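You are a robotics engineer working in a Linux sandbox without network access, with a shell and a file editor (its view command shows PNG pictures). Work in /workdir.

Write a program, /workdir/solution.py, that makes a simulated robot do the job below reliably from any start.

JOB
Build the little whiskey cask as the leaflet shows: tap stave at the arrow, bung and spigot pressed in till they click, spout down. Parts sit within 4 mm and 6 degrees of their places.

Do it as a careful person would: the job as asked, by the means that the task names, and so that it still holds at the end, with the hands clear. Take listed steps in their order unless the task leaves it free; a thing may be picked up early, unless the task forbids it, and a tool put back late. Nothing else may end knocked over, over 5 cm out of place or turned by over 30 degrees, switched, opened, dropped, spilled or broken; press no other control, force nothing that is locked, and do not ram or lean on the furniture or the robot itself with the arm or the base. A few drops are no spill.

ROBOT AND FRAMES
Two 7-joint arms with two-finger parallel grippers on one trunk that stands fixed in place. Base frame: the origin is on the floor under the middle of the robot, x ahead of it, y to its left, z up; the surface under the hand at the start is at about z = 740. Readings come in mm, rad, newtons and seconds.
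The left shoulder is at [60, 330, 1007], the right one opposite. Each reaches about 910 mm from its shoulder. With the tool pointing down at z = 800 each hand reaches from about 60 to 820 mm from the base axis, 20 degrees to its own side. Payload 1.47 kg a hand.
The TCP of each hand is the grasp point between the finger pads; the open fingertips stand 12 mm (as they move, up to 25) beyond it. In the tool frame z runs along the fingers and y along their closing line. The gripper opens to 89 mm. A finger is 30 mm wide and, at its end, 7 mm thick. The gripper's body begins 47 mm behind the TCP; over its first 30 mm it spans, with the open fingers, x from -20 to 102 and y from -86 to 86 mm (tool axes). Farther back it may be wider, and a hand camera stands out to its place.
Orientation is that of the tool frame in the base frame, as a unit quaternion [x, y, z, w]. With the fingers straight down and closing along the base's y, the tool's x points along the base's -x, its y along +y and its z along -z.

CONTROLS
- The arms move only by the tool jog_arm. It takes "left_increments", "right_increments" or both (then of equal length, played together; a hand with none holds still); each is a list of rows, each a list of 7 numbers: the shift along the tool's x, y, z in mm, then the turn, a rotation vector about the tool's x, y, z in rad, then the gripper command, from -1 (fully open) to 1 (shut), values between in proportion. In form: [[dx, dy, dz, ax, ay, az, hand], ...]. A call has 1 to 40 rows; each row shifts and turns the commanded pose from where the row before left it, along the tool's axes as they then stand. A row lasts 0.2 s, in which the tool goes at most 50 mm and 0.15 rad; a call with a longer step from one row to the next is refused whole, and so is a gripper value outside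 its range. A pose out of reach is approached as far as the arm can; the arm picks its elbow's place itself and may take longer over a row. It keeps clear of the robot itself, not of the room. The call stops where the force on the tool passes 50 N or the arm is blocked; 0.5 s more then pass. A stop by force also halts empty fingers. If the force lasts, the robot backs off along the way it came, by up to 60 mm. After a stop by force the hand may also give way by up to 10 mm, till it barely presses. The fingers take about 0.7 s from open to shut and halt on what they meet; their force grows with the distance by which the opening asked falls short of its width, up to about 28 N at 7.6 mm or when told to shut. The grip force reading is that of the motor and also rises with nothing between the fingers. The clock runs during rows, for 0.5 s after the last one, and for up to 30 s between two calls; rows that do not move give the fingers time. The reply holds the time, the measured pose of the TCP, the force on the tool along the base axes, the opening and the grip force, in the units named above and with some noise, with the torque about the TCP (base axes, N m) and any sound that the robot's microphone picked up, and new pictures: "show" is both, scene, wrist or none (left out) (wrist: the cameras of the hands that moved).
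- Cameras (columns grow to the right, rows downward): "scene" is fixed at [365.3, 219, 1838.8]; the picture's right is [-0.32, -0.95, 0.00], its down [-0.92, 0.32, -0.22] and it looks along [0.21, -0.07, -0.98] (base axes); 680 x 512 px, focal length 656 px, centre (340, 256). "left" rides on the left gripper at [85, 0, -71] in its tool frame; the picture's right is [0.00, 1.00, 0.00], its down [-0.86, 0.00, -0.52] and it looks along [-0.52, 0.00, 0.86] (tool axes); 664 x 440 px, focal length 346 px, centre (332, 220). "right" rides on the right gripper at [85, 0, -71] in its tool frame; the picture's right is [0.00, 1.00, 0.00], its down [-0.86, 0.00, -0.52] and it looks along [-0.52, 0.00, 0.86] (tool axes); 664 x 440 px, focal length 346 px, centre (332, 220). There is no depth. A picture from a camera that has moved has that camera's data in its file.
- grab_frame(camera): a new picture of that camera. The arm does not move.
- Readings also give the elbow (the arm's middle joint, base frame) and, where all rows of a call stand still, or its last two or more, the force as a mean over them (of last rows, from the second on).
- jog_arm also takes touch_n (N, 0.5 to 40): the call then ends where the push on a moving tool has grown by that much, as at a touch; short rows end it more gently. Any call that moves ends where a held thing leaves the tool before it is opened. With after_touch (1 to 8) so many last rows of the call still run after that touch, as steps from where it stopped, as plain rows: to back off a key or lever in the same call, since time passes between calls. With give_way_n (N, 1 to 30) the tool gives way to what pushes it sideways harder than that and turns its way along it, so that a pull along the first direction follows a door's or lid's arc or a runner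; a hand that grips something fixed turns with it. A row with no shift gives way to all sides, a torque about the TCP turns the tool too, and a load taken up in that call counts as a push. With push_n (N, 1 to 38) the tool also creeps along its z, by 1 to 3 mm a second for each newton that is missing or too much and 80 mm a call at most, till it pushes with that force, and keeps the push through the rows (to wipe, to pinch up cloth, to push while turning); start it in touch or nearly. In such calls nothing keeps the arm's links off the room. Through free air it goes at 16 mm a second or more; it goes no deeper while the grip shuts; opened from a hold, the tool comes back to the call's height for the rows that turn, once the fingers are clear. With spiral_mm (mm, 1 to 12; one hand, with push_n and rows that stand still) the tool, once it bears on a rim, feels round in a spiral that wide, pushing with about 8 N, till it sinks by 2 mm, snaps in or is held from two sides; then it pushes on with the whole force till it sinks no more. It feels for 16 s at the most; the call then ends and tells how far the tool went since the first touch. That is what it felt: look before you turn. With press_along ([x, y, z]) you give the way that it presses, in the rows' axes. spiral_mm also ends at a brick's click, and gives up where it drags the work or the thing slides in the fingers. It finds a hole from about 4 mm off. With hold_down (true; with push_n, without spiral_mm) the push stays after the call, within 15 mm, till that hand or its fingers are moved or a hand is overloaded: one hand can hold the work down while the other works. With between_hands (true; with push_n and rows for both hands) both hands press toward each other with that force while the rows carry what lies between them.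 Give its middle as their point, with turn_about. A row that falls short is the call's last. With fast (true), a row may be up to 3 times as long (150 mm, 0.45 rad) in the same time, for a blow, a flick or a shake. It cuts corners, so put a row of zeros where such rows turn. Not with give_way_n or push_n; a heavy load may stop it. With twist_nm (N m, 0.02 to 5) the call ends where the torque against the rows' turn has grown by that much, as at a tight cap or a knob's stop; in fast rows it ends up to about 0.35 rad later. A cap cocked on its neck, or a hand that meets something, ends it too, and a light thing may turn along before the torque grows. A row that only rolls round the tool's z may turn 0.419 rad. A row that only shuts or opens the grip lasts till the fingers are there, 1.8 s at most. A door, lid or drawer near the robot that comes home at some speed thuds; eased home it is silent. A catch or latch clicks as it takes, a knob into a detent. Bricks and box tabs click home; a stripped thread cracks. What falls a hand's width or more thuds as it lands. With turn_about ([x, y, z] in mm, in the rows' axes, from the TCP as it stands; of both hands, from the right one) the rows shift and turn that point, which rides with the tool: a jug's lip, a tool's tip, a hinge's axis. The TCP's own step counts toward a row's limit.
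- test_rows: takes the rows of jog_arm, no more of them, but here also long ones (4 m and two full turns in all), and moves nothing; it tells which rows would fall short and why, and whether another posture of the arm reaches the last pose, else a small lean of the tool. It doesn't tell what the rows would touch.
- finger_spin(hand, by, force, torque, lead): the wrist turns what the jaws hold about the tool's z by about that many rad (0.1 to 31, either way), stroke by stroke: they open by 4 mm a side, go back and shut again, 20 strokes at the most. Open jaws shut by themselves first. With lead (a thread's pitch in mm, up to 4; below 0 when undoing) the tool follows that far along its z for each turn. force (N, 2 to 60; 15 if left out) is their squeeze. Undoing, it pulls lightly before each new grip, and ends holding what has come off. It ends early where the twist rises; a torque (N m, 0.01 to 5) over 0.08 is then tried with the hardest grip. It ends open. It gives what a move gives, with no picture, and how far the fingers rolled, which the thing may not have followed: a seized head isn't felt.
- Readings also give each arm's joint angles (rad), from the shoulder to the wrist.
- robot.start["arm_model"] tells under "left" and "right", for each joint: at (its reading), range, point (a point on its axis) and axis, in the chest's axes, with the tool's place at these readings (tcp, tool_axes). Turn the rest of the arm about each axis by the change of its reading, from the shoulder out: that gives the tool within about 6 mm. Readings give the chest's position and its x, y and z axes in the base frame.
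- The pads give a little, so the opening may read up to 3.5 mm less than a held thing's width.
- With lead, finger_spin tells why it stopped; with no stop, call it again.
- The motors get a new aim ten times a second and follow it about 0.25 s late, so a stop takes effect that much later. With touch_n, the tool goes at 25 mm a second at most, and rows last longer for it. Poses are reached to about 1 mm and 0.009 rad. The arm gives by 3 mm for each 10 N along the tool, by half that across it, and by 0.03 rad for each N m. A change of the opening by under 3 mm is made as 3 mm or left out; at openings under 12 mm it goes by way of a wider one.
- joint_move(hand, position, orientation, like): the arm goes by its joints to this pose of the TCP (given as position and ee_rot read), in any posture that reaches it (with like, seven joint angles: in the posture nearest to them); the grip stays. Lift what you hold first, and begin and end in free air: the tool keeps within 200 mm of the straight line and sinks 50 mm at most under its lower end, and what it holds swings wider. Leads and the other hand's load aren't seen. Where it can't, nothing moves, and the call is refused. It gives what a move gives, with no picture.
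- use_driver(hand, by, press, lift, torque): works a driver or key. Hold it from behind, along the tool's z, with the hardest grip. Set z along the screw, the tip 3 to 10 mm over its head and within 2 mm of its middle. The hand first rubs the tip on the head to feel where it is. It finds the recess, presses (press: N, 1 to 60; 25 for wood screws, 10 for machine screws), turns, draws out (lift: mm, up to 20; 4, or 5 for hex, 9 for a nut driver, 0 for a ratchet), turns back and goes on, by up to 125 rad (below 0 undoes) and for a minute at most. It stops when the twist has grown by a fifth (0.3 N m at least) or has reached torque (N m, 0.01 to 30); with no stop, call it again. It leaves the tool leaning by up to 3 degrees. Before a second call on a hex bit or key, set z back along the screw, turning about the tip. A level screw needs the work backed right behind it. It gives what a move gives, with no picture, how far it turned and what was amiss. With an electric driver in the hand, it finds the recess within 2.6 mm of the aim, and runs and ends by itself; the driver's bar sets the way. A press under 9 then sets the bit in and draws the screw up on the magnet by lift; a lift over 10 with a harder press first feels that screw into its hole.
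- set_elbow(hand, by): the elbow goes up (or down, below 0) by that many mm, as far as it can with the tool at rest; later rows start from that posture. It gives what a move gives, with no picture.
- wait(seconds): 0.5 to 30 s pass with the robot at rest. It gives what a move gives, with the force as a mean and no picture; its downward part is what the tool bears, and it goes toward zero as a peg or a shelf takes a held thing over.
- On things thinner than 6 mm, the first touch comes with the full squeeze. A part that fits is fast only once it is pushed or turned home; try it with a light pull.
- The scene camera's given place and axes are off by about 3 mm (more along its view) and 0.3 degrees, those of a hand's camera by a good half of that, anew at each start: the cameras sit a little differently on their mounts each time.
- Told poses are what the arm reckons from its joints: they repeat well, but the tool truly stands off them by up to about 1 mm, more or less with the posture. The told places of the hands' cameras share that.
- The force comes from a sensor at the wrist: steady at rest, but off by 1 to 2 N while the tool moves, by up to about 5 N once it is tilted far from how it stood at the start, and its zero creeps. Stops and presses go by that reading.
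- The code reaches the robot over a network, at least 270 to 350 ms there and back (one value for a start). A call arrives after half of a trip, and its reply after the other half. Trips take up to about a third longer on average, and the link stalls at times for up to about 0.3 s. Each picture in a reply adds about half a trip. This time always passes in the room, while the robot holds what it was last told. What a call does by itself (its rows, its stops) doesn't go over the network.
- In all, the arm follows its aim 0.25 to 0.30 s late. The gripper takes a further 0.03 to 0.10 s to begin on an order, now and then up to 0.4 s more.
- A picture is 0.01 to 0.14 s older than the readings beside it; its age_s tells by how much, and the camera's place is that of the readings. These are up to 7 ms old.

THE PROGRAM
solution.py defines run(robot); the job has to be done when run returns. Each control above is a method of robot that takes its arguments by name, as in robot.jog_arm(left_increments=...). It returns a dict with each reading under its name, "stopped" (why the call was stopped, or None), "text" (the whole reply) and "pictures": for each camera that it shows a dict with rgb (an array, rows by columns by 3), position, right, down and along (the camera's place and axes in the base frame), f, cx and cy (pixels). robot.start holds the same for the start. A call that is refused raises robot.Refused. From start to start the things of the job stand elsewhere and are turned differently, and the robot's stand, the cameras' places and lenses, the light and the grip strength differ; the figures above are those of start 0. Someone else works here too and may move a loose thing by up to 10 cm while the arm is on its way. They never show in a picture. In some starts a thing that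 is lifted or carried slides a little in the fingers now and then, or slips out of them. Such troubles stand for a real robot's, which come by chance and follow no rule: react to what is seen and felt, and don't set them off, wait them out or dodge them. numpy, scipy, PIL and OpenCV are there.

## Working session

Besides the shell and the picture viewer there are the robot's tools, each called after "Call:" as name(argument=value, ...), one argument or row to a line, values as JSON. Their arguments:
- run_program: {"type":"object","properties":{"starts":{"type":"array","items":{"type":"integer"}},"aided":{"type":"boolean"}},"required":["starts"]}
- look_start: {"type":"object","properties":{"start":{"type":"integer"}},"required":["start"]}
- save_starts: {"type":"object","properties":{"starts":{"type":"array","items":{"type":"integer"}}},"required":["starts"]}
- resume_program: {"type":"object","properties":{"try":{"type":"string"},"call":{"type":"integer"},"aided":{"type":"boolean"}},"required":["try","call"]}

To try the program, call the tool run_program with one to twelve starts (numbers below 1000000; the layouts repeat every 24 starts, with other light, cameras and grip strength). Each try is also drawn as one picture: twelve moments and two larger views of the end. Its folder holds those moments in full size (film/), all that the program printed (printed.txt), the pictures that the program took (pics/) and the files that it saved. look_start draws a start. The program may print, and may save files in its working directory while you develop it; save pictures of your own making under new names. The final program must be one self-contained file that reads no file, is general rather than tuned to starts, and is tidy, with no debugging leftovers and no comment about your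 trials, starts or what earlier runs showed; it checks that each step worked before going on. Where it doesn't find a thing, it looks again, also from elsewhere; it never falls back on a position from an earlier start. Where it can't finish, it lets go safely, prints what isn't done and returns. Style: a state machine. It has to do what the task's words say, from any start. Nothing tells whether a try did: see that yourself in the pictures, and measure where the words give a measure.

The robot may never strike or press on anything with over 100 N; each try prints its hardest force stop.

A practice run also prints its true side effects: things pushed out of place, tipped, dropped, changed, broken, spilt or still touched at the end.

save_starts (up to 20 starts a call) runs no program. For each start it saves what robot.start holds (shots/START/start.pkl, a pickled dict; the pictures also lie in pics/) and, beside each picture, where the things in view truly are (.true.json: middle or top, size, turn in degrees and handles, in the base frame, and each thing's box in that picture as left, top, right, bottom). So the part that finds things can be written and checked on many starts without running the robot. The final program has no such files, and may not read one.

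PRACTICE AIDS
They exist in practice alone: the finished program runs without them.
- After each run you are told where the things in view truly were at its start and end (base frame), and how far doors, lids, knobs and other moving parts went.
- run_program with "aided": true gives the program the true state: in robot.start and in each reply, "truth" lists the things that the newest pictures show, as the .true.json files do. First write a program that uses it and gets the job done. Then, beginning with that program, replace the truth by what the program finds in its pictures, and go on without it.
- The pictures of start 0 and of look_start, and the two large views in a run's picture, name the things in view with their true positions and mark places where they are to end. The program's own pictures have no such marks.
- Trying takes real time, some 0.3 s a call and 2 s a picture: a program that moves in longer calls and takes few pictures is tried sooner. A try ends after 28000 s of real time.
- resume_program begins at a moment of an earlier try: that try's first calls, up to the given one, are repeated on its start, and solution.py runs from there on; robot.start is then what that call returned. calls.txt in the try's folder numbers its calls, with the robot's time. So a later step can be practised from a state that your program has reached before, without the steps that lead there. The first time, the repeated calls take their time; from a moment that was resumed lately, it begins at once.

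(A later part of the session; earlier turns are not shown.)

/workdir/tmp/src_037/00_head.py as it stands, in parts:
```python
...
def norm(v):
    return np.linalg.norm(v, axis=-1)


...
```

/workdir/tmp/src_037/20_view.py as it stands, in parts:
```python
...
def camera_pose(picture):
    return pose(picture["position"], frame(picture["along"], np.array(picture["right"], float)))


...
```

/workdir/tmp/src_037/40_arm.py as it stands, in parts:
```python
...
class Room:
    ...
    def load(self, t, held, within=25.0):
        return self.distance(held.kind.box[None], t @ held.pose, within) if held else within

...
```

Call:
run_program(
  starts=[517,518,519,520,521,522,523,524,525,526],
)

```text
start 517: the program ran to its end; ended at 1728 s after 964 calls; force stops 0; side effects: none; picture: runs/037_start517/film.png
truly, at the start (base frame, mm): cask stand middle [593.0, 4.0, 761.0], turned -93.0 degrees; tap stave middle [566.0, 307.0, 808.0], turned -90.0 degrees; oak stave middle [468.0, 303.0, 748.0], turned 73.0 degrees; oak stave middle [431.0, 98.0, 748.0], turned -147.0 degrees; oak stave middle [779.0, 301.0, 754.0], turned 59.0 degrees; oak stave middle [618.0, 270.0, 808.0], turned -135.0 degrees; oak stave middle [656.0, 84.0, 754.0], turned 70.0 degrees; oak stave middle [650.0, 434.0, 748.0], turned 177.0 degrees; oak stave middle [755.0, 221.0, 765.0], turned 73.0 degrees; iron hoop middle [596.0, -167.0, 746.0], turned -85.0 degrees; copper hoop middle [740.0, -150.0, 746.0], turned -90.0 degrees; brass hoop middle [432.0, -289.0, 746.0], turned 19.0 degrees; cask head middle [679.0, -327.0, 754.0], turned -42.0 degrees; bung middle [719.0, -41.0, 752.0], turned 80.0 degrees; brass spigot middle [756.0, 72.0, 773.0], turned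 -95.0 degrees; knurled pillar middle [720.0, -455.0, 803.0], turned -90.0 degrees
truly, at the end (base frame, mm): cask stand middle [594.0, 4.0, 761.0], turned -93.0 degrees; tap stave middle [553.0, 7.0, 826.0], turned -93.0 degrees; oak stave middle [573.0, 43.0, 826.0], turned -138.0 degrees; oak stave middle [568.0, -31.0, 826.0], turned -49.0 degrees; oak stave middle [611.0, 55.0, 826.0], turned 175.0 degrees; oak stave middle [645.0, 37.0, 826.0], turned 131.0 degrees; iron hoop middle [607.0, 4.0, 841.0], turned -38.0 degrees; copper hoop middle [607.0, 4.0, 860.0], turned -118.0 degrees; brass hoop middle [607.0, 4.0, 881.0], turned 46.0 degrees; cask head middle [608.0, 4.0, 896.0], turned -98.0 degrees; bung middle [608.0, 4.0, 911.0], turned -153.0 degrees; brass spigot middle [538.0, 7.0, 806.0], turned -93.0 degrees; finial middle [570.0, -455.0, 759.0], turned -90.0 degrees; finial middle [570.0, -525.0, 759.0], turned -90.0 degrees; spreader disc middle [570.0, -595.0, 753.0], turned -90.0 degrees; sealing ring middle [645.0, -455.0, 752.0], turned -90.0 degrees
take: the oak stave slipped out of the left hand
set_stave: the oak stave doesn't go in
choose: no oak stave can be taken
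The cask is built.

start 518: the program ran to its end; ended at 1952 s after 1030 calls; force stops 0; side effects: none; picture: runs/037_start518/film.png
truly, at the start (base frame, mm): cask stand middle [604.0, 67.0, 761.0], turned -102.0 degrees; tap stave middle [566.0, 357.0, 808.0], turned -90.0 degrees; oak stave middle [446.0, 375.0, 748.0], turned -168.0 degrees; oak stave middle [382.0, 216.0, 748.0], turned 94.0 degrees; oak stave middle [611.0, 441.0, 748.0], turned -164.0 degrees; oak stave middle [648.0, 285.0, 808.0], turned -90.0 degrees; oak stave middle [671.0, 220.0, 769.0], turned -67.0 degrees; oak stave middle [795.0, 396.0, 748.0], turned 15.0 degrees; oak stave middle [691.0, 328.0, 754.0], turned 179.0 degrees; iron hoop middle [558.0, -126.0, 746.0], turned -89.0 degrees; copper hoop middle [718.0, -118.0, 746.0], turned -86.0 degrees; brass hoop middle [468.0, -270.0, 746.0], turned 80.0 degrees; cask head middle [845.0, -287.0, 754.0], turned 149.0 degrees; bung middle [808.0, 63.0, 751.0], turned 16.0 degrees; brass spigot middle [752.0, 118.0, 773.0], turned -88.0 degrees; stave holder middle [650.0, 285.0, 750.0], turned -90.0 degrees
truly, at the end (base frame, mm): cask stand middle [605.0, 67.0, 761.0], turned -102.0 degrees; tap stave middle [565.0, 74.0, 826.0], turned -102.0 degrees; oak stave middle [661.0, 92.0, 826.0], turned 123.0 degrees; oak stave middle [629.0, 114.0, 826.0], turned 167.0 degrees; oak stave middle [589.0, 107.0, 826.0], turned -147.0 degrees; iron hoop middle [617.0, 64.0, 841.0], turned -47.0 degrees; copper hoop middle [617.0, 63.0, 861.0], turned -117.0 degrees; brass hoop middle [618.0, 63.0, 882.0], turned 148.0 degrees; cask head middle [618.0, 62.0, 896.0], turned 129.0 degrees; bung middle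 [618.0, 62.0, 910.0], turned -15.0 degrees; brass spigot middle [550.0, 78.0, 806.0], turned -102.0 degrees; finial middle [570.0, -405.0, 759.0], turned -90.0 degrees; finial middle [570.0, -475.0, 759.0], turned -90.0 degrees; spreader disc middle [570.0, -545.0, 753.0], turned -90.0 degrees; plain pillar middle [645.0, -545.0, 798.0], turned -90.0 degrees; rosemary basket middle [645.0, -475.0, 766.0], turned -90.0 degrees
set_stave: the right arm was stopped: stopped (left hand): the held thing left the tool; the commanded pose is now the measured one
take: the oak stave slipped out of the left hand
set_down: the oak stave slipped out of the left hand
set_stave: the stave met something on its way down
set_spigot: the spigot can't be made out in the hand
push_home: the spigot is no longer in its hole
The cask is built.

start 519: the program ran to its end; ended at 1417 s after 839 calls; force stops 0; side effects: none; picture: runs/037_start519/film.png
truly, at the start (base frame, mm): cask stand middle [489.0, 132.0, 761.0], turned 91.0 degrees; tap stave middle [566.0, 407.0, 808.0], turned -90.0 degrees; oak stave middle [568.0, 335.0, 808.0], turned -90.0 degrees; oak stave middle [444.0, 291.0, 748.0], turned 155.0 degrees; oak stave middle [643.0, 497.0, 748.0], turned 89.0 degrees; oak stave middle [648.0, 335.0, 808.0], turned -90.0 degrees; oak stave middle [664.0, 202.0, 748.0], turned -107.0 degrees; oak stave middle [713.0, 506.0, 802.0], turned -90.0 degrees; oak stave middle [779.0, 375.0, 748.0], turned -9.0 degrees; iron hoop middle [513.0, -39.0, 746.0], turned -107.0 degrees; copper hoop middle [718.0, -55.0, 746.0], turned -90.0 degrees; brass hoop middle [489.0, -206.0, 746.0], turned 155.0 degrees; cask head middle [766.0, -238.0, 754.0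], turned -169.0 degrees; bung middle [745.0, 81.0, 752.0], turned 102.0 degrees; brass spigot middle [660.0, 105.0, 773.0], turned -87.0 degrees; tap holder middle [660.0, 79.0, 753.0], turned -87.0 degrees
truly, at the end (base frame, mm): cask stand middle [489.0, 132.0, 761.0], turned 91.0 degrees; oak stave middle [477.0, 184.0, 826.0], turned 179.0 degrees; oak stave middle [425.0, 134.0, 826.0], turned -91.0 degrees; oak stave middle [440.0, 95.0, 826.0], turned -45.0 degrees; oak stave middle [513.0, 168.0, 826.0], turned 135.0 degrees; oak stave middle [441.0, 169.0, 826.0], turned -136.0 degrees; iron hoop middle [476.0, 132.0, 840.0], turned 9.0 degrees; copper hoop middle [476.0, 132.0, 860.0], turned -105.0 degrees; brass hoop middle [476.0, 131.0, 881.0], turned -139.0 degrees; cask head middle [475.0, 131.0, 896.0], turned -81.0 degrees; bung middle [475.0, 131.0, 911.0], turned -117.0 degrees; brass spigot middle [545.0, 132.0, 806.0], turned 91.0 degrees; finial middle [570.0, -425.0, 759.0], turned -90.0 degrees; finial middle [570.0, -355.0, 759.0], turned -90.0 degrees; spreader disc middle [570.0, -495.0, 753.0], turned -90.0 degrees; plain pillar middle [645.0, -495.0, 798.0], turned -90.0 degrees
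set_stave: the stave met something on its way down
set_stave: the stave met something on its way down
set_stave: the stave met something on its way down
push_home: joint_move was refused: it found no way there; nothing moved
The cask is built.

start 520: the program ran to its end; ended at 2103 s after 1158 calls; force stops 0; side effects: none; picture: runs/037_start520/film.png
truly, at the start (base frame, mm): cask stand middle [555.0, 66.0, 761.0], turned -93.0 degrees; tap stave middle [566.0, 357.0, 808.0], turned -90.0 degrees; oak stave middle [568.0, 285.0, 808.0], turned -90.0 degrees; oak stave middle [653.0, 133.0, 755.0], turned 29.0 degrees; oak stave middle [597.0, 480.0, 748.0], turned -116.0 degrees; oak stave middle [682.0, 310.0, 767.0], turned 93.0 degrees; oak stave middle [665.0, 268.0, 772.0], turned -148.0 degrees; oak stave middle [756.0, 407.0, 749.0], turned 27.0 degrees; oak stave middle [840.0, 318.0, 748.0], turned -48.0 degrees; iron hoop middle [453.0, -144.0, 746.0], turned -169.0 degrees; copper hoop middle [718.0, -94.0, 746.0], turned -84.0 degrees; brass hoop middle [602.0, -297.0, 746.0], turned -3.0 degrees; cask head middle [752.0, -230.0, 754.0], turned 179.0 degrees; bung middle [736.0, 22.0, 762.0], turned -114.0 degrees; brass spigot middle [758.0, 70.0, 773.0], turned -114.0 degrees; finial middle [570.0, -405.0, 759.0], turned -90.0 degrees
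truly, at the end (base frame, mm): cask stand middle [556.0, 66.0, 761.0], turned -93.0 degrees; tap stave middle [515.0, 68.0, 826.0], turned -92.0 degrees; oak stave middle [572.0, 117.0, 826.0], turned 176.0 degrees; oak stave middle [607.0, 100.0, 826.0], turned 131.0 degrees; oak stave middle [535.0, 105.0, 826.0], turned -138.0 degrees; iron hoop middle [568.0, 66.0, 840.0], turned -158.0 degrees; copper hoop middle [568.0, 66.0, 860.0], turned -158.0 degrees; brass hoop middle [568.0, 66.0, 881.0], turned 7.0 degrees; cask head middle [570.0, 67.0, 896.0], turned 139.0 degrees; bung middle [570.0, 67.0, 911.0], turned 171.0 degrees; brass spigot middle [499.0, 69.0, 806.0], turned -92.0 degrees; finial middle [570.0, -405.0, 759.0], turned -90.0 degrees; finial middle [570.0, -475.0, 759.0], turned -90.0 degrees; spreader disc middle [570.0, -545.0, 753.0], turned -90.0 degrees; plain pillar middle [645.0, -545.0, 798.0], turned -90.0 degrees; rosemary basket middle [645.0, -475.0, 766.0], turned -90.0 degrees
take: the tap stave slipped out of the left hand
take: the tap stave slipped out of the left hand
set_down: the tap stave slipped out of the left hand
take: the oak stave slipped out of the left hand
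approach: the oak stave isn't where it was
take: the copper hoop slipped out of the right hand
The cask is built.

start 521: the program ran to its end; ended at 1197 s after 713 calls; force stops 1, the hardest at 50 N; side effects: none; picture: runs/037_start521/film.png
truly, at the start (base frame, mm): cask stand middle [613.0, 52.0, 761.0], turned -87.0 degrees; tap stave middle [566.0, 357.0, 808.0], turned -90.0 degrees; oak stave middle [614.0, 301.0, 754.0], turned -4.0 degrees; oak stave middle [497.0, 252.0, 748.0], turned 170.0 degrees; oak stave middle [629.0, 508.0, 748.0], turned -23.0 degrees; oak stave middle [699.0, 235.0, 754.0], turned -167.0 degrees; oak stave middle [648.0, 213.0, 808.0], turned -90.0 degrees; oak stave middle [728.0, 357.0, 808.0], turned -90.0 degrees; oak stave middle [779.0, 353.0, 748.0], turned -17.0 degrees; iron hoop middle [569.0, -114.0, 746.0], turned -85.0 degrees; copper hoop middle [734.0, -112.0, 746.0], turned -90.0 degrees; brass hoop middle [606.0, -257.0, 746.0], turned -93.0 degrees; cask head middle [763.0, -285.0, 754.0], turned 50.0 degrees; bung middle [747.0, -12.0, 752.0], turned 38.0 degrees; brass spigot middle [763.0, 104.0, 773.0], turned -104.0 degrees; finial middle [570.0, -405.0, 759.0], turned -90.0 degrees
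truly, at the end (base frame, mm): cask stand middle [613.0, 52.0, 761.0], turned -87.0 degrees; tap stave middle [572.0, 49.0, 826.0], turned -87.0 degrees; oak stave middle [589.0, 88.0, 826.0], turned -132.0 degrees; oak stave middle [661.0, 91.0, 826.0], turned 138.0 degrees; oak stave middle [592.0, 13.0, 826.0], turned -42.0 degrees; oak stave middle [624.0, 104.0, 826.0], turned -177.0 degrees; iron hoop middle [626.0, 53.0, 841.0], turned -140.0 degrees; copper hoop middle [626.0, 52.0, 861.0], turned -118.0 degrees; brass hoop middle [626.0, 53.0, 881.0], turned 28.0 degrees; cask head middle [625.0, 52.0, 896.0], turned 31.0 degrees; bung middle [625.0, 52.0, 911.0], turned -129.0 degrees; brass spigot middle [557.0, 48.0, 806.0], turned -87.0 degrees; finial middle [570.0, -405.0, 759.0], turned -90.0 degrees; finial middle [570.0, -475.0, 759.0], turned -90.0 degrees; spreader disc middle [570.0, -545.0, 753.0], turned -90.0 degrees; plain pillar middle [645.0, -545.0, 798.0], turned -90.0 degrees
The cask is built.

start 522: the program ran to its end; ended at 2623 s after 1310 calls; force stops 1, the hardest at 56 N; side effects: none; picture: runs/037_start522/film.png
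truly, at the start (base frame, mm): cask stand middle [545.0, 122.0, 761.0], turned -99.0 degrees; tap stave middle [652.0, 424.0, 808.0], turned -89.0 degrees; oak stave middle [489.0, 368.0, 748.0], turned -59.0 degrees; oak stave middle [514.0, 284.0, 748.0], turned 25.0 degrees; oak stave middle [840.0, 531.0, 748.0], turned 155.0 degrees; oak stave middle [771.0, 352.0, 769.0], turned -97.0 degrees; oak stave middle [737.0, 282.0, 808.0], turned -89.0 degrees; oak stave middle [924.0, 451.0, 748.0], turned -97.0 degrees; oak stave middle [854.0, 431.0, 760.0], turned 154.0 degrees; iron hoop middle [649.0, -92.0, 746.0], turned -83.0 degrees; copper hoop middle [790.0, -50.0, 746.0], turned -90.0 degrees; brass hoop middle [463.0, -106.0, 746.0], turned -19.0 degrees; cask head middle [759.0, -254.0, 754.0], turned -179.0 degrees; bung middle [677.0, 115.0, 752.0], turned -117.0 degrees; brass spigot middle [757.0, 161.0, 773.0], turned -87.0 degrees; finial middle [620.0, -355.0, 759.0], turned -90.0 degrees
truly, at the end (base frame, mm): cask stand middle [545.0, 122.0, 761.0], turned -99.0 degrees; tap stave middle [505.0, 130.0, 826.0], turned -101.0 degrees; oak stave middle [587.0, 78.0, 826.0], turned 34.0 degrees; oak stave middle [549.0, 69.0, 826.0], turned -10.0 degrees; oak stave middle [601.0, 149.0, 826.0], turned 123.0 degrees; oak stave middle [608.0, 110.0, 826.0], turned 79.0 degrees; oak stave middle [516.0, 90.0, 826.0], turned -55.0 degrees; oak stave middle [954.0, 443.0, 748.0], turned -112.0 degrees; oak stave middle [565.0, 171.0, 826.0], turned 170.0 degrees; iron hoop middle [649.0, -92.0, 746.0], turned -83.0 degrees; copper hoop middle [790.0, -50.0, 746.0], turned -90.0 degrees; brass hoop middle [463.0, -106.0, 746.0], turned -19.0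 degrees; cask head middle [759.0, -254.0, 754.0], turned -179.0 degrees; bung middle [677.0, 115.0, 752.0], turned -117.0 degrees; brass spigot middle [757.0, 161.0, 773.0], turned -87.0 degrees; finial middle [620.0, -425.0, 759.0], turned -90.0 degrees
take: the oak stave slipped out of the left hand
take: the oak stave slipped out of the left hand
take: the oak stave slipped out of the left hand
slide: the oak stave didn't slide as it should
approach: the oak stave isn't where it was
slide: the oak stave didn't slide as it should
choose: no oak stave can be taken
choose: no oak stave can be taken
choose: no oak stave can be taken
choose: no oak stave can be taken
choose: no oak stave can be taken
choose: no oak stave can be taken
choose: no oak stave can be taken
choose: no oak stave can be taken
choose: no oak stave can be taken
choose: no oak stave can be taken
choose: no oak stave can be taken
choose: no oak stave can be taken
Not done: oak stave, iron hoop, copper hoop, brass hoop, head, bung, spigot

start 523: the program ran to its end; ended at 1397 s after 816 calls; force stops 1, the hardest at 50 N; side effects: none; picture: runs/037_start523/film.png
truly, at the start (base frame, mm): cask stand middle [593.0, 60.0, 761.0], turned -90.0 degrees; tap stave middle [566.0, 357.0, 808.0], turned -90.0 degrees; oak stave middle [567.0, 286.0, 808.0], turned -90.0 degrees; oak stave middle [607.0, 212.0, 756.0], turned -167.0 degrees; oak stave middle [728.0, 456.0, 748.0], turned 65.0 degrees; oak stave middle [643.0, 313.0, 769.0], turned -120.0 degrees; oak stave middle [705.0, 276.0, 761.0], turned 173.0 degrees; oak stave middle [801.0, 294.0, 774.0], turned 45.0 degrees; oak stave middle [830.0, 319.0, 748.0], turned -51.0 degrees; iron hoop middle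 [409.0, -56.0, 746.0], turned -150.0 degrees; copper hoop middle [687.0, -98.0, 746.0], turned 78.0 degrees; brass hoop middle [573.0, -263.0, 746.0], turned -10.0 degrees; cask head middle [737.0, -275.0, 754.0], turned -128.0 degrees; bung middle [734.0, 71.0, 762.0], turned -97.0 degrees; brass spigot middle [742.0, 123.0, 773.0], turned -97.0 degrees; stave holder middle [650.0, 285.0, 750.0], turned -90.0 degrees
truly, at the end (base frame, mm): cask stand middle [593.0, 60.0, 761.0], turned -90.0 degrees; tap stave middle [552.0, 61.0, 826.0], turned -91.0 degrees; oak stave middle [569.0, 23.0, 826.0], turned -44.0 degrees; oak stave middle [642.0, 97.0, 826.0], turned 135.0 degrees; oak stave middle [570.0, 98.0, 826.0], turned -135.0 degrees; oak stave middle [605.0, 8.0, 826.0], turned 0.0 degrees; oak stave middle [606.0, 112.0, 826.0], turned 179.0 degrees; iron hoop middle [605.0, 60.0, 840.0], turned -125.0 degrees; copper hoop middle [606.0, 60.0, 860.0], turned 50.0 degrees; brass hoop middle [605.0, 60.0, 881.0], turned 49.0 degrees; cask head middle [606.0, 60.0, 896.0], turned -142.0 degrees; bung middle [605.0, 60.0, 911.0], turned -155.0 degrees; brass spigot middle [537.0, 61.0, 806.0], turned -91.0 degrees; finial middle [570.0, -405.0, 759.0], turned -90.0 degrees; finial middle [570.0, -475.0, 759.0], turned -90.0 degrees; spreader disc middle [570.0, -545.0, 753.0], turned -90.0 degrees
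approach: the bung isn't where it was
The cask is built.

start 524: the program ran to its end; ended at 1394 s after 815 calls; force stops 1, the hardest at 50 N; side effects: none; picture: runs/037_start524/film.png
truly, at the start (base frame, mm): cask stand middle [565.0, 59.0, 761.0], turned -80.0 degrees; tap stave middle [453.0, 350.0, 808.0], turned -59.0 degrees; oak stave middle [491.0, 289.0, 808.0], turned -59.0 degrees; oak stave middle [643.0, 228.0, 748.0], turned 117.0 degrees; oak stave middle [414.0, 434.0, 748.0], turned 76.0 degrees; oak stave middle [534.0, 420.0, 764.0], turned 34.0 degrees; oak stave middle [591.0, 268.0, 808.0], turned -59.0 degrees; oak stave middle [880.0, 354.0, 748.0], turned 23.0 degrees; oak stave middle [845.0, 304.0, 748.0], turned 19.0 degrees; iron hoop middle [581.0, -108.0, 746.0], turned -86.0 degrees; copper hoop middle [733.0, -102.0, 746.0], turned -88.0 degrees; brass hoop middle [424.0, -234.0, 746.0], turned -152.0 degrees; cask head middle [765.0, -244.0, 754.0], turned -20.0 degrees; bung middle [704.0, 11.0, 752.0], turned 130.0 degrees; brass spigot middle [733.0, 127.0, 773.0], turned -90.0 degrees; stave holder middle [561.0, 332.0, 750.0], turned -59.0 degrees
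truly, at the end (base frame, mm): cask stand middle [566.0, 60.0, 761.0], turned -80.0 degrees; tap stave middle [526.0, 54.0, 826.0], turned -80.0 degrees; oak stave middle [609.0, 104.0, 826.0], turned 144.0 degrees; oak stave middle [538.0, 94.0, 826.0], turned -126.0 degrees; oak stave middle [571.0, 113.0, 826.0], turned -171.0 degrees; iron hoop middle [579.0, 63.0, 841.0], turned 11.0 degrees; copper hoop middle [579.0, 63.0, 860.0], turned -133.0 degrees; brass hoop middle [579.0, 62.0, 881.0], turned -129.0 degrees; cask head middle [578.0, 63.0, 896.0], turned -51.0 degrees; bung middle [578.0, 63.0, 911.0], turned 144.0 degrees; brass spigot middle [510.0, 52.0, 806.0], turned -80.0 degrees; finial middle [570.0, -405.0, 759.0], turned -90.0 degrees; finial middle [570.0, -475.0, 759.0], turned -90.0 degrees; stave holder middle [561.0, 332.0, 750.0], turned -59.0 degrees; spreader disc middle [570.0, -545.0, 753.0], turned -90.0 degrees; plain pillar middle [645.0, -545.0, 798.0], turned -90.0 degrees
The cask is built.

start 525: the program ran to its end; ended at 1395 s after 780 calls; force stops 0; side effects: none; picture: runs/037_start525/film.png
truly, at the start (base frame, mm): cask stand middle [588.0, 48.0, 761.0], turned -89.0 degrees; tap stave middle [566.0, 357.0, 808.0], turned -91.0 degrees; oak stave middle [427.0, 351.0, 748.0], turned 1.0 degrees; oak stave middle [400.0, 167.0, 748.0], turned -172.0 degrees; oak stave middle [530.0, 393.0, 752.0], turned -49.0 degrees; oak stave middle [648.0, 285.0, 808.0], turned -90.0 degrees; oak stave middle [691.0, 126.0, 748.0], turned 22.0 degrees; oak stave middle [728.0, 459.0, 748.0], turned 40.0 degrees; oak stave middle [695.0, 262.0, 754.0], turned -172.0 degrees; iron hoop middle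 [563.0, -132.0, 746.0], turned 11.0 degrees; copper hoop middle [740.0, -100.0, 746.0], turned -90.0 degrees; brass hoop middle [451.0, -306.0, 746.0], turned 25.0 degrees; cask head middle [694.0, -278.0, 754.0], turned -7.0 degrees; bung middle [739.0, 3.0, 752.0], turned 153.0 degrees; brass spigot middle [761.0, 119.0, 773.0], turned -99.0 degrees; stave holder middle [650.0, 285.0, 750.0], turned -90.0 degrees
truly, at the end (base frame, mm): cask stand middle [588.0, 48.0, 761.0], turned -89.0 degrees; tap stave middle [548.0, 48.0, 826.0], turned -88.0 degrees; oak stave middle [564.0, 84.0, 826.0], turned -134.0 degrees; oak stave middle [636.0, 86.0, 826.0], turned 136.0 degrees; oak stave middle [600.0, 100.0, 826.0], turned -179.0 degrees; iron hoop middle [601.0, 49.0, 840.0], turned 25.0 degrees; copper hoop middle [601.0, 49.0, 860.0], turned -138.0 degrees; brass hoop middle [601.0, 49.0, 881.0], turned 45.0 degrees; cask head middle [600.0, 48.0, 896.0], turned -70.0 degrees; bung middle [600.0, 48.0, 911.0], turned 134.0 degrees; brass spigot middle [532.0, 48.0, 806.0], turned -88.0 degrees; finial middle [570.0, -405.0, 759.0], turned -90.0 degrees; finial middle [570.0, -475.0, 759.0], turned -90.0 degrees; spreader disc middle [570.0, -545.0, 753.0], turned -90.0 degrees; plain pillar middle [645.0, -545.0, 798.0], turned -90.0 degrees; rosemary basket middle [645.0, -475.0, 766.0], turned -90.0 degrees
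The cask is built.

start 526: the program ran to its end; ended at 1614 s after 960 calls; force stops 0; side effects: none; picture: runs/037_start526/film.png
truly, at the start (base frame, mm): cask stand middle [567.0, 50.0, 761.0], turned -91.0 degrees; tap stave middle [566.0, 357.0, 808.0], turned -90.0 degrees; oak stave middle [486.0, 247.0, 748.0], turned -26.0 degrees; oak stave middle [644.0, 207.0, 771.0], turned -78.0 degrees; oak stave middle [614.0, 406.0, 750.0], turned 0.0 degrees; oak stave middle [648.0, 285.0, 808.0], turned -90.0 degrees; oak stave middle [690.0, 168.0, 751.0], turned 171.0 degrees; oak stave middle [842.0, 407.0, 748.0], turned 57.0 degrees; oak stave middle [754.0, 240.0, 757.0], turned 75.0 degrees; iron hoop middle [577.0, -119.0, 746.0], turned -88.0 degrees; copper hoop middle [725.0, -103.0, 746.0], turned -87.0 degrees; brass hoop middle [486.0, -262.0, 746.0], turned -80.0 degrees; cask head middle [694.0, -277.0, 754.0], turned -18.0 degrees; bung middle [751.0, 10.0, 762.0], turned -79.0 degrees; brass spigot middle [742.0, 63.0, 773.0], turned -79.0 degrees; finial middle [570.0, -405.0, 759.0], turned -90.0 degrees
truly, at the end (base frame, mm): cask stand middle [567.0, 50.0, 761.0], turned -91.0 degrees; tap stave middle [526.0, 52.0, 826.0], turned -91.0 degrees; oak stave middle [579.0, -1.0, 826.0], turned -1.0 degrees; oak stave middle [618.0, 86.0, 826.0], turned 133.0 degrees; oak stave middle [543.0, 14.0, 826.0], turned -45.0 degrees; oak stave middle [545.0, 88.0, 826.0], turned -136.0 degrees; oak stave middle [582.0, 101.0, 826.0], turned 179.0 degrees; iron hoop middle [580.0, 50.0, 840.0], turned -166.0 degrees; copper hoop middle [580.0, 50.0, 860.0], turned -141.0 degrees; brass hoop middle [580.0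, 50.0, 881.0], turned -55.0 degrees; cask head middle [579.0, 50.0, 896.0], turned -69.0 degrees; bung middle [579.0, 50.0, 910.0], turned -155.0 degrees; brass spigot middle [511.0, 52.0, 806.0], turned -91.0 degrees; finial middle [570.0, -405.0, 759.0], turned -90.0 degrees; finial middle [570.0, -475.0, 759.0], turned -90.0 degrees; spreader disc middle [570.0, -545.0, 753.0], turned -90.0 degrees
set_down: the oak stave slipped out of the left hand
take: the iron hoop slipped out of the right hand
set_down: the spigot slipped out of the left hand
The cask is built.
```

```bash
cd /workdir; cat > tmp/t83.py <<'E'
"""end montage of plain runs: the cask in the last right and left views"""
import sys,glob,os,json,cv2,numpy as np
from PIL import Image
cols=[]
for spec in sys.argv[1:]:
    run,x,y=spec.split(':'); p=np.array([float(x),float(y),825.]); col=[]
    for side in ('right','left'):
        f=max(glob.glob('/workdir/runs/%s/pics/*_%s.json'%(run,side)),key=lambda f:int(os.path.basename(f).split('_')[0]))
        c=json.load(open(f)); im=np.array(Image.open(f[:-4]+'png').convert('RGB'))[...,::-1].copy()
        R=np.array([c['right'],c['down'],c['along']]); pr=lambda q:(lambda d:np.array([c['cx'],c['cy']])+c['f']*d[:2]/d[2])(R@(q-np.array(c['position'])))
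        u=pr(p); up=pr(p+(0,0,50))-u; k=90/np.linalg.norm(up)
        M=cv2.getRotationMatrix2D(tuple(u.tolist()),float(np.degrees(np.arctan2(up[1],up[0]))+90),k); M[:,2]+=np.array([200,215])-u
        o=cv2.warpAffine(im,M,(400,430),flags=cv2.INTER_CUBIC); o=(255*(o/255.)**.75).astype(np.uint8)
        cv2.putText(o,run[-3:]+side[0],(4,22),0,.7,(0,255,0),2); col.append(o)
    cols.append(np.vstack(col))
cv2.imwrite(sys.argv[0].replace('t83.py','m.png'),np.hstack(cols))
E
python3 tmp/t83.py 037_start517:607:4 037_start518:617:63 037_start519:476:132 037_start520:568:66 037_start521:626:52; cp tmp/m.png tmp/m1.png; python3 tmp/t83.py 037_start523:605:60 037_start524:579:62 037_start525:601:49 037_start526:580:50
```

```text
(no output)
```

View /workdir/tmp/m1.png

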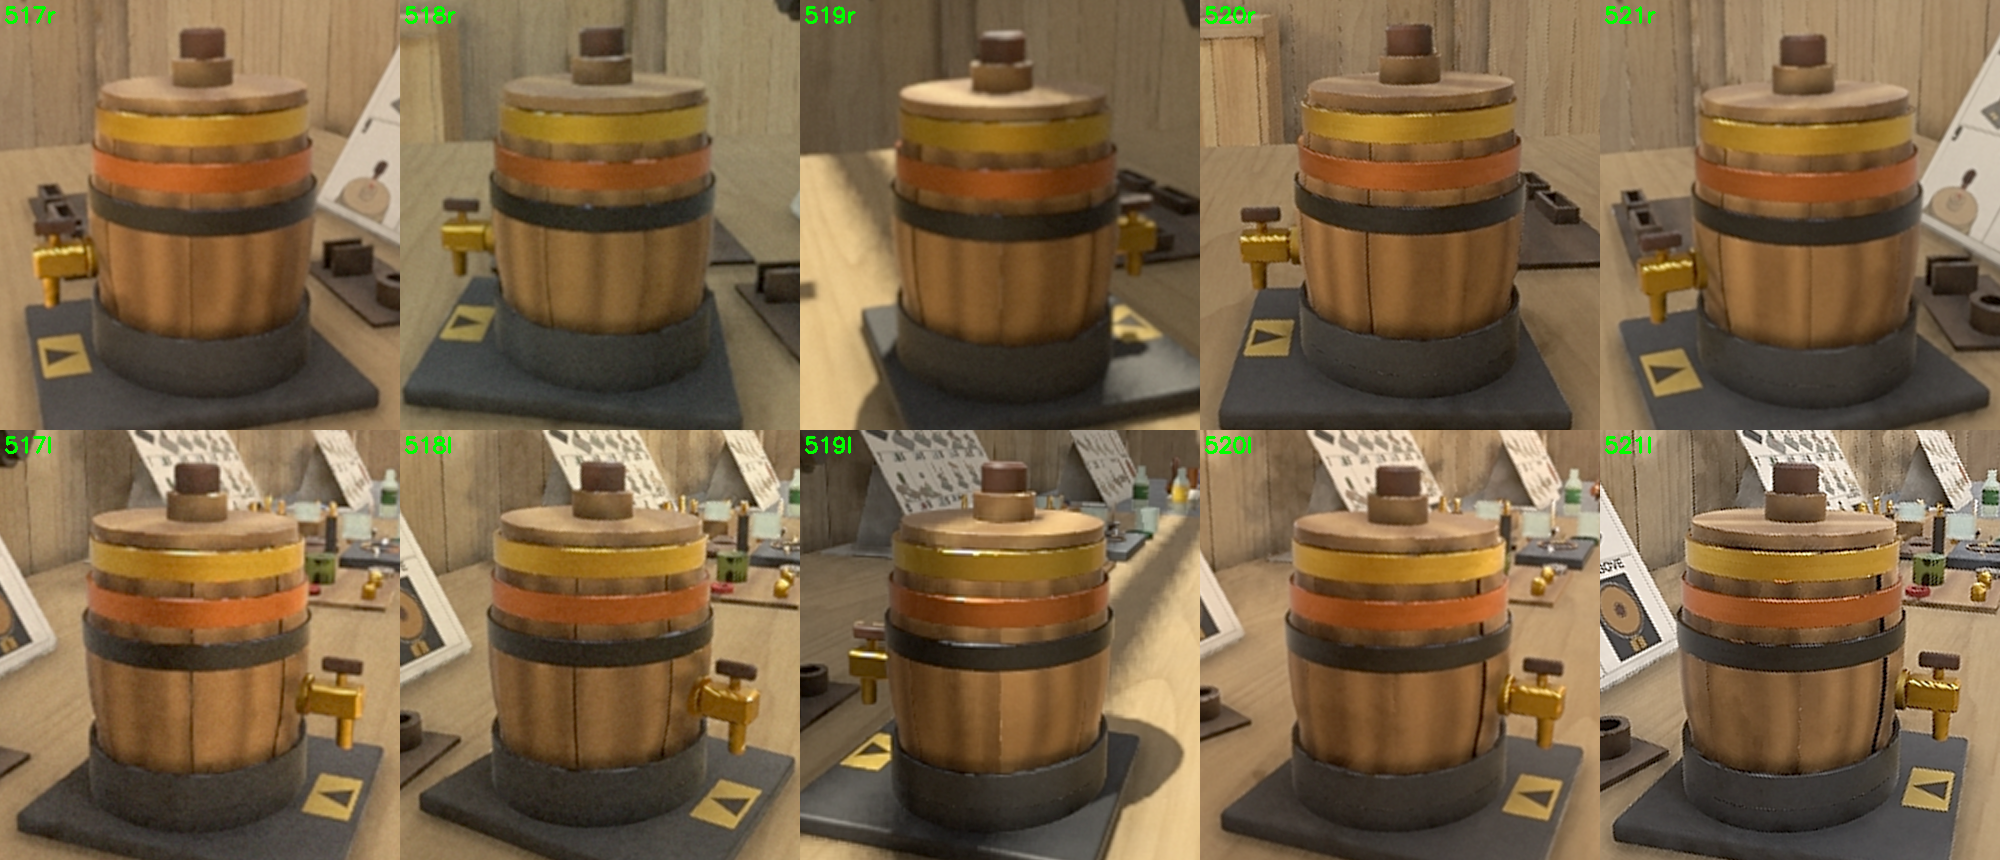

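View /workdir/tmp/m.png

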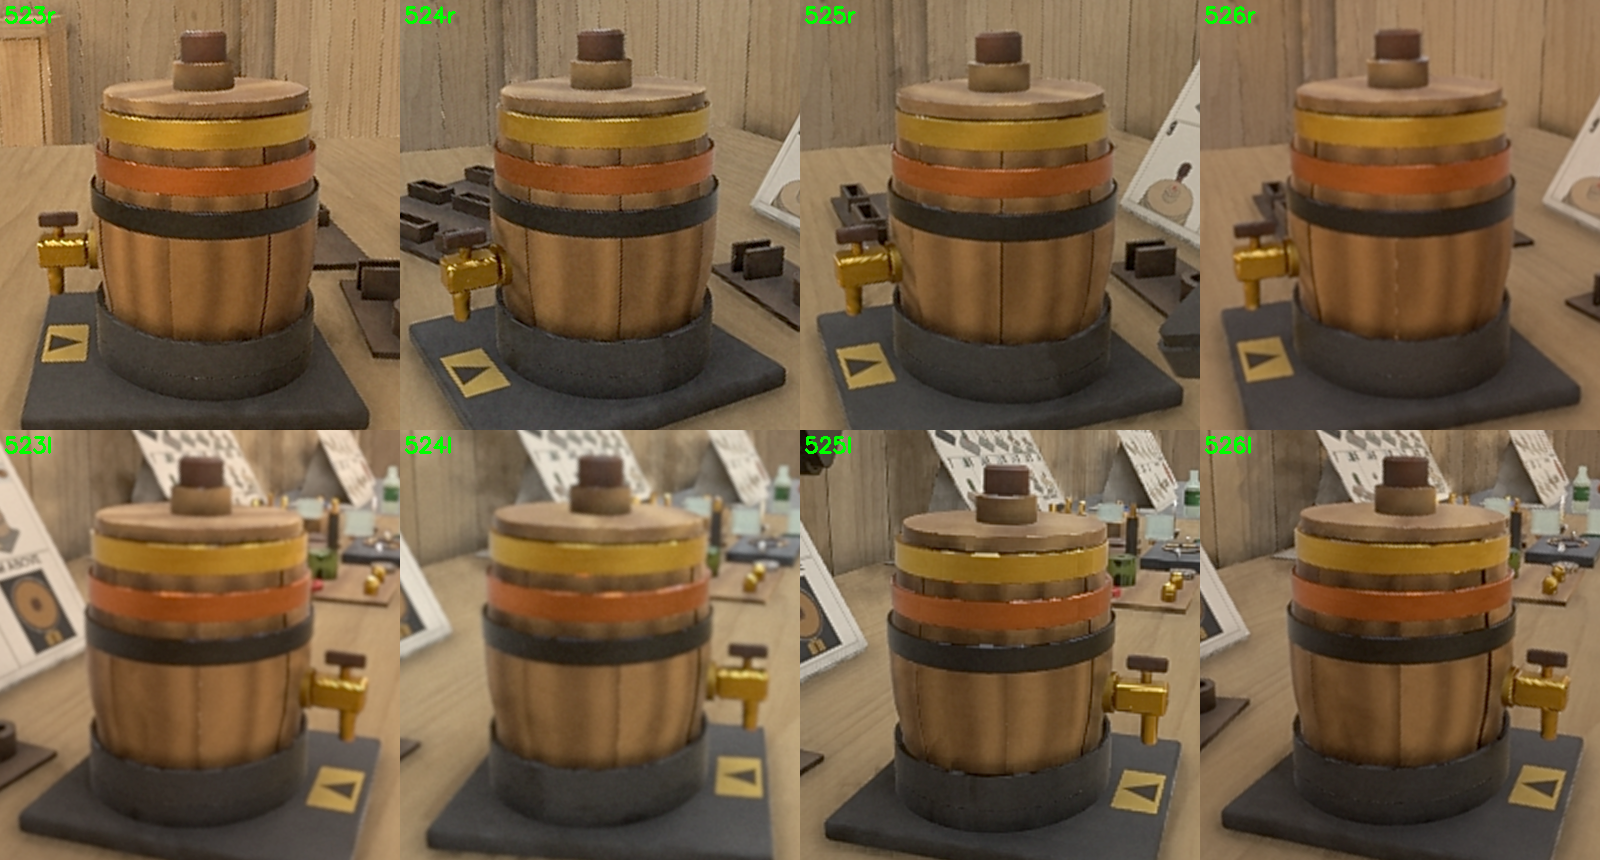

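View /workdir/runs/037_start522/film.png

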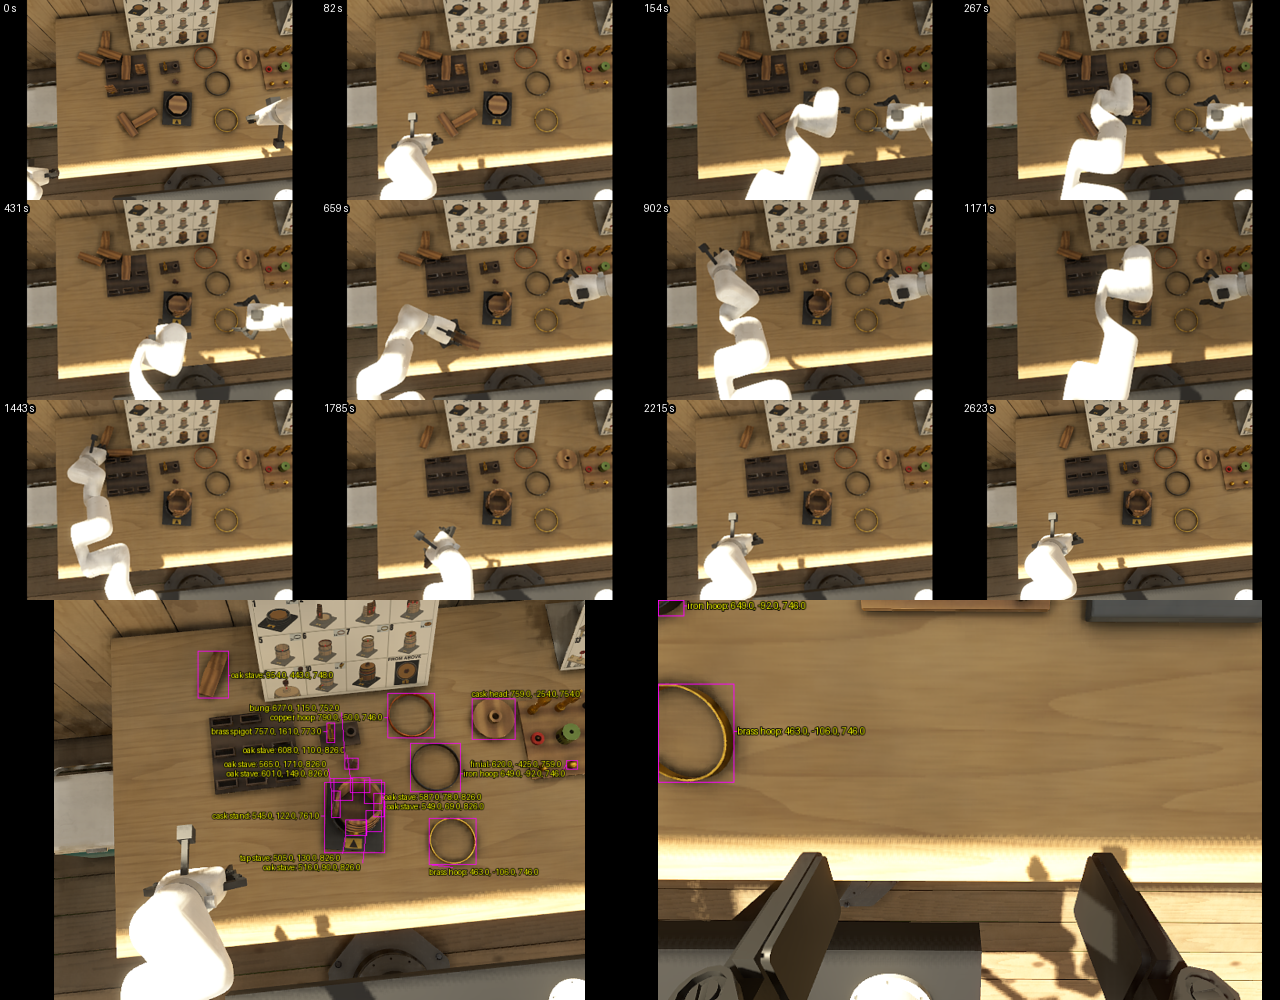

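```bash
cd /workdir; for r in runs/0[1-3]*; do s=${r##*start}; if [ $((s%24)) = 18 ]; then echo "$(basename $r): $(grep -v END $r/printed.txt | tail -1 | cut -c1-60) | $(grep -c slide: $r/printed.txt) slide troubles"; fi; done; echo; for r in runs/02[5-9]* runs/03*; do s=${r##*start}; grep -q "The cask is built" $r/printed.txt && echo "$((s%24)) ok" || echo "$((s%24)) no"; done | sort -n | uniq -c | awk '{printf "%s:%s%s ", $2,$1,$3}'; echo; grep -h TAKE runs/032_start498/log.txt | cut -c1-150 | head -24
```

```text
024_start378: Not done: oak stave, oak stave, iron hoop, copper hoop, bras | 1 slide troubles
025_start402: The cask is built. | 1 slide troubles
026_start426: Not done: oak stave, iron hoop, copper hoop, brass hoop, hea | 4 slide troubles
027_start450: The cask is built. | 2 slide troubles
032_start498: Not done: oak stave, iron hoop, copper hoop, brass hoop, hea | 3 slide troubles
037_start522: Not done: oak stave, iron hoop, copper hoop, brass hoop, hea | 2 slide troubles

0:1no 0:4ok 1:4ok 2:6ok 3:5ok 4:3no 4:4ok 5:4no 5:4ok 6:4ok 7:4ok 8:1no 8:3ok 9:1no 9:4ok 10:3ok 11:3ok 12:4ok 13:3ok 14:1no 14:2ok 15:3ok 16:1no 16:2ok 17:1no 17:2ok 18:3no 18:2ok 19:2no 19:3ok 20:2no 20:3ok 21:4ok 22:4ok 23:1no 23:3ok 
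[49] TAKE left bung [678. 118. 752.] tilt 91 cost 6.0 final 0 width 29.0 open 45.0 at [ 4.4 16.5  0.5] way [-0.26 -0.97  0.  ] down 15
[91] TAKE left tap stave [652. 425. 806.] tilt 2 cost 1.8 final 1 width 11.5 open 27.5 at [ 0.  -2.7 60.4] way [ 0.  0. -1.] down 2
[123] TAKE left oak stave [737. 283. 805.] tilt 0 cost 1.9 final 1 width 11.5 open 27.5 at [-2.  -2.7 60.4] way [ 0.  0. -1.] down 0
[157] TAKE left oak stave [514. 286. 749.] tilt 89 cost 5.6 final 0 width 41.0 open 57.0 at [  0.  -21.3  46.2] way [ 0.    0.97 -0.26] down 16
[186] TAKE left oak stave [400. 264. 803.] tilt 0 cost 1.5 final 1 width 11.5 open 27.5 at [-2.  -2.7 60.4] way [ 0.  0. -1.] down 0
[224] TAKE left oak stave [488. 372. 749.] tilt 88 cost 4.8 final 0 width 41.1 open 57.1 at [  0.  -18.8  47. ] way [ 0.    0.5  -0.87] down 58
[257] TAKE left oak stave [401. 279. 803.] tilt 1 cost 1.7 final 1 width 11.5 open 27.5 at [-2.  -2.7 60.4] way [ 0.  0. -1.] down 1
[291] TAKE left oak stave [771. 355. 766.] tilt 90 cost 8.4 final 0 width 41.3 open 57.3 at [  0.   14.4 -65.5] way [ 0.   -0.5   0.87] down 60
[322] TAKE left oak stave [421. 280. 749.] tilt 90 cost 4.4 final 0 width 45.3 open 61.3 at [ 0.  19.3  7. ] way [ 0.   -0.87 -0.5 ] down 30
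[348] TAKE left oak stave [421. 281. 803.] tilt 0 cost 1.7 final 1 width 11.5 open 27.5 at [-2.  -2.7 60.4] way [ 0.  0. -1.] down 0
[381] TAKE left oak stave [840. 534. 749.] tilt 91 cost 12.5 final 0 width 39.1 open 48.1 at [ -6.6 -25.4 -54.3] way [0.22 0.91 0.34] down 22
[448] TAKE left oak stave [420. 284. 749.] tilt 90 cost 6.9 final 0 width 41.0 open 57.0 at [  0.  -21.2  46.2] way [ 0.    0.97 -0.26] down 16
[488] TAKE left oak stave [331. 221. 749.] tilt 90 cost 7.1 final 0 width 41.0 open 57.0 at [  0.  -20.7  46.1] way [ 0.    0.97 -0.26] down 16
[521] TAKE left oak stave [399. 261. 803.] tilt 1 cost 1.8 final 1 width 11.5 open 27.5 at [-2.  -2.7 60.4] way [ 0.  0. -1.] down 1
[551] TAKE left oak stave [853. 434. 759.] tilt 95 cost 1.2 SLIDE drag [29.4 63.5  0.   0.   0.   0. ]
[644] TAKE left oak stave [869. 474. 756.] tilt 91 cost 1.3 SLIDE drag [14.8 31.7  0.   0.   0.   0. ]
[661] TAKE left oak stave [876. 495. 752.] tilt 81 cost 0.9 SLIDE drag [-18.8  29.5   0.    0.    0.    0. ]
[702] TAKE left oak stave [851. 518. 749.] tilt 90 cost 3.7 SLIDE push [ -3.2 -69.9   0.    0.    0.    0. ]
[718] TAKE left oak stave [856. 455. 749.] tilt 88 cost 2.5 SLIDE push [  0.6 -35.    0.    0.    0.    0. ]
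[735] TAKE left oak stave [857. 430. 749.] tilt 91 cost 0.9 SLIDE drag [-1.6 35.   0.   0.   0.  30. ]
[750] TAKE left oak stave [858. 461. 749.] tilt 90 cost 1.5 SLIDE drag [-61.7  33.1   0.    0.    0.   55. ]
[790] TAKE left oak stave [853. 471. 749.] tilt 90 cost 5.0 final 0 width 40.9 open 56.9 at [  0.  -21.9  48.9] way [ 0.    0.71 -0.71] down 45
[822] TAKE left oak stave [401. 258. 803.] tilt 1 cost 1.5 final 1 width 11.5 open 27.5 at [-2.  -2.7 60.4] way [ 0.  0. -1.] down 1
```

```bash
cd /workdir; sed -n 1,70p tmp/dry.py | cut -c1-200
```

```text
"""kinematic dry run of the state machine with perfect perception"""
from lib import *
import _all, os, traceback
class Fake:
    Refused=ValueError
    def __init__(s):
        s.start=pickle.load(open('/workdir/shots/0/start.pkl','rb')); s.n=0
    def out(s,a,stopped=None): s.n+=1; return dict(text='',stopped=stopped)
    def jog_arm(s,**k):
        a=s.job.left if 'left_increments' in k else s.job.right;t=a.aim;q=a.q
        for r in k[a.side+'_increments']:
            assert norm(np.array(r[:3]))<=50 and norm(np.array(r[3:6]))<=0.15
            b=t@pose(r[:3],Rotation.from_rotvec(r[3:6]).as_matrix())
            for u in line(t,b,15):
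                q2=a.chain.follow(q,u)
                if q2 is None: put(a,q);return s.out(a,'unreachable')
                q=q2
            t=b;w=(1-r[6])*WIDE/2
        put(a,q,t);a.reading[a.side+'_width']=w if w>1 else (a.held_width if a.held else getattr(s.job.action,'width',0) if s.state=='take' else 0)
        if s.state in('push_home',os.environ.get('SH','set_spigot')) and len(k[a.side+'_increments'])==1 and abs(norm(np.array(k[a.side+'_increments'][0][:3]))-2)<1e-3: return dict(heard='snap',stoppe
        if s.state=='slide' and s.job.action.pushed: return s.out(a)
        if 'touch_n' in k and w<1 and not a.held: a.reading[a.side+'_position']=t[:3,3]-9*unit(t[:3,:3]@np.array(r[:3]));return s.out(a,'touch')
        if 'touch_n' in k and s.state=='slide': a.reading[a.side+'_position']=t[:3,3]+7*Z;return s.out(a,'touch')
        if 'push_n' in k and s.state=='set_bung': return dict(heard='snap',stopped=None)
        return s.out(a)
    def joint_move(s,hand,position,orientation,like):
        a=getattr(s.job,hand);put(a,np.array(like));return s.out(a)
def put(a,q,t=None):
    t=a.chain.tool(q) if t is None else t;a.reading.update({a.side+'_joint angles':q,a.side+'_position':t[:3,3],a.side+'_ee_rot':Rotation.from_matrix(t[:3,:3]).as_quat()})
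class V: 
    def __init__(s,a): s.eye=(a.tool@CAMERA)[:3,3]
Arm.snap=lambda s:V(s)
def refit(s,th,*a,**k):
    if s.left.robot.state=='slide' or s.left.robot.state=='set_down':
        drop=-s.room(s.left,[th],alone=True,bounded=False).buried(th.skin).max();th.pose=shifted(th.pose,-max(drop,0)*Z)
    if s.left.robot.state in('set_bung','push_home','set_spigot'):
        k=[k for k,t in s.built.items() if t is th]
        if k: th.pose=s.place(k[0])
    return True
if not os.environ.get('SEE'):
    Bench.refit=refit;Bench.recheck=lambda *a,**k:True;Bench.check_load=lambda *a:None;Job.sighted=lambda *a,**k:SAME
    _all.refined=lambda kind,t,*a,**k:Thing(kind,t,1.0);_all.calibrate=lambda *a,**k:(None,SAME)
SPIGOT_SEAT=pose((6.7,24.8,34.6))
def make(lay):
    r=Fake();j=Job(r);r.job=j;r.state=None
    f=sorted(glob.glob('/workdir/tmp/dump/%d.pkl'%lay))
    if f:
        state,_,d,arms,fixed,loose,built=pickle.load(open(f[0],'rb'));un=lambda p:Thing(KINDS[p[0]],p[1],p[2])
        j.fixed={p[0]:un(p) for p in fixed};j.loose=[un(p) for p in loose];j.strays=d['strays']
    else:
        mount,K=pickle.load(open('k%d.pkl'%lay,'rb'))
        for n,t in K:
            if n in('stand','rack','holder'): j.fixed[n]=Thing(KINDS[n],t)
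            elif n=='bung':
                if abs(t[2,2])<.95: t=pose(t[:3,3],frame(t[:3,2],np.cross(Z,t[:3,2])))
                j.loose.append(Thing(KINDS[n],t))
        s=tr(lay,'brass spigot')[0];sp=pose(np.r_[s['centre'][:2],774.6],about(2,rad(s['yaw']+90)))@pose((4.8,0,0))
        j.loose.append(Thing(KINDS['spigot'],sp));j.fixed['holder']=Thing(KINDS['holder'],sp@inv(SPIGOT_SEAT))
        j.fixed['leaflet']=Thing(KINDS['leaflet'],pickle.load(open('lf%d.pkl'%lay,'rb')))
        for n,tn in(('head','cask head'),('iron hoop',)*2,('copper hoop',)*2,('brass hoop',)*2): j.loose.append(Thing(KINDS[n],pose(np.r_[tr(lay,tn)[0]['centre'][:2],740])))
        T=tr(lay,'oak stave')+tr(lay,'tap stave');F=pickle.load(open('s%d.pkl'%lay,'rb'))
        for x in T:
            f=min(F,key=lambda f:norm(f[:3,3]-x['centre']))
            if norm(f[:3,3]-x['centre'])<5: j.loose.append(Thing(KINDS[x['name']],f))
    j.set_bounds();j.calibrated=True
    for a in(j.left,j.right):
        put(a,a.chain.postures(pose((420,430*np.sign(a.chain.shoulder[1]),1030),frame(.3*X-Z,X)))[0][0]);a.aim=a.tool
    return j
def skip(j,upto):
    for k in range(upto):
```

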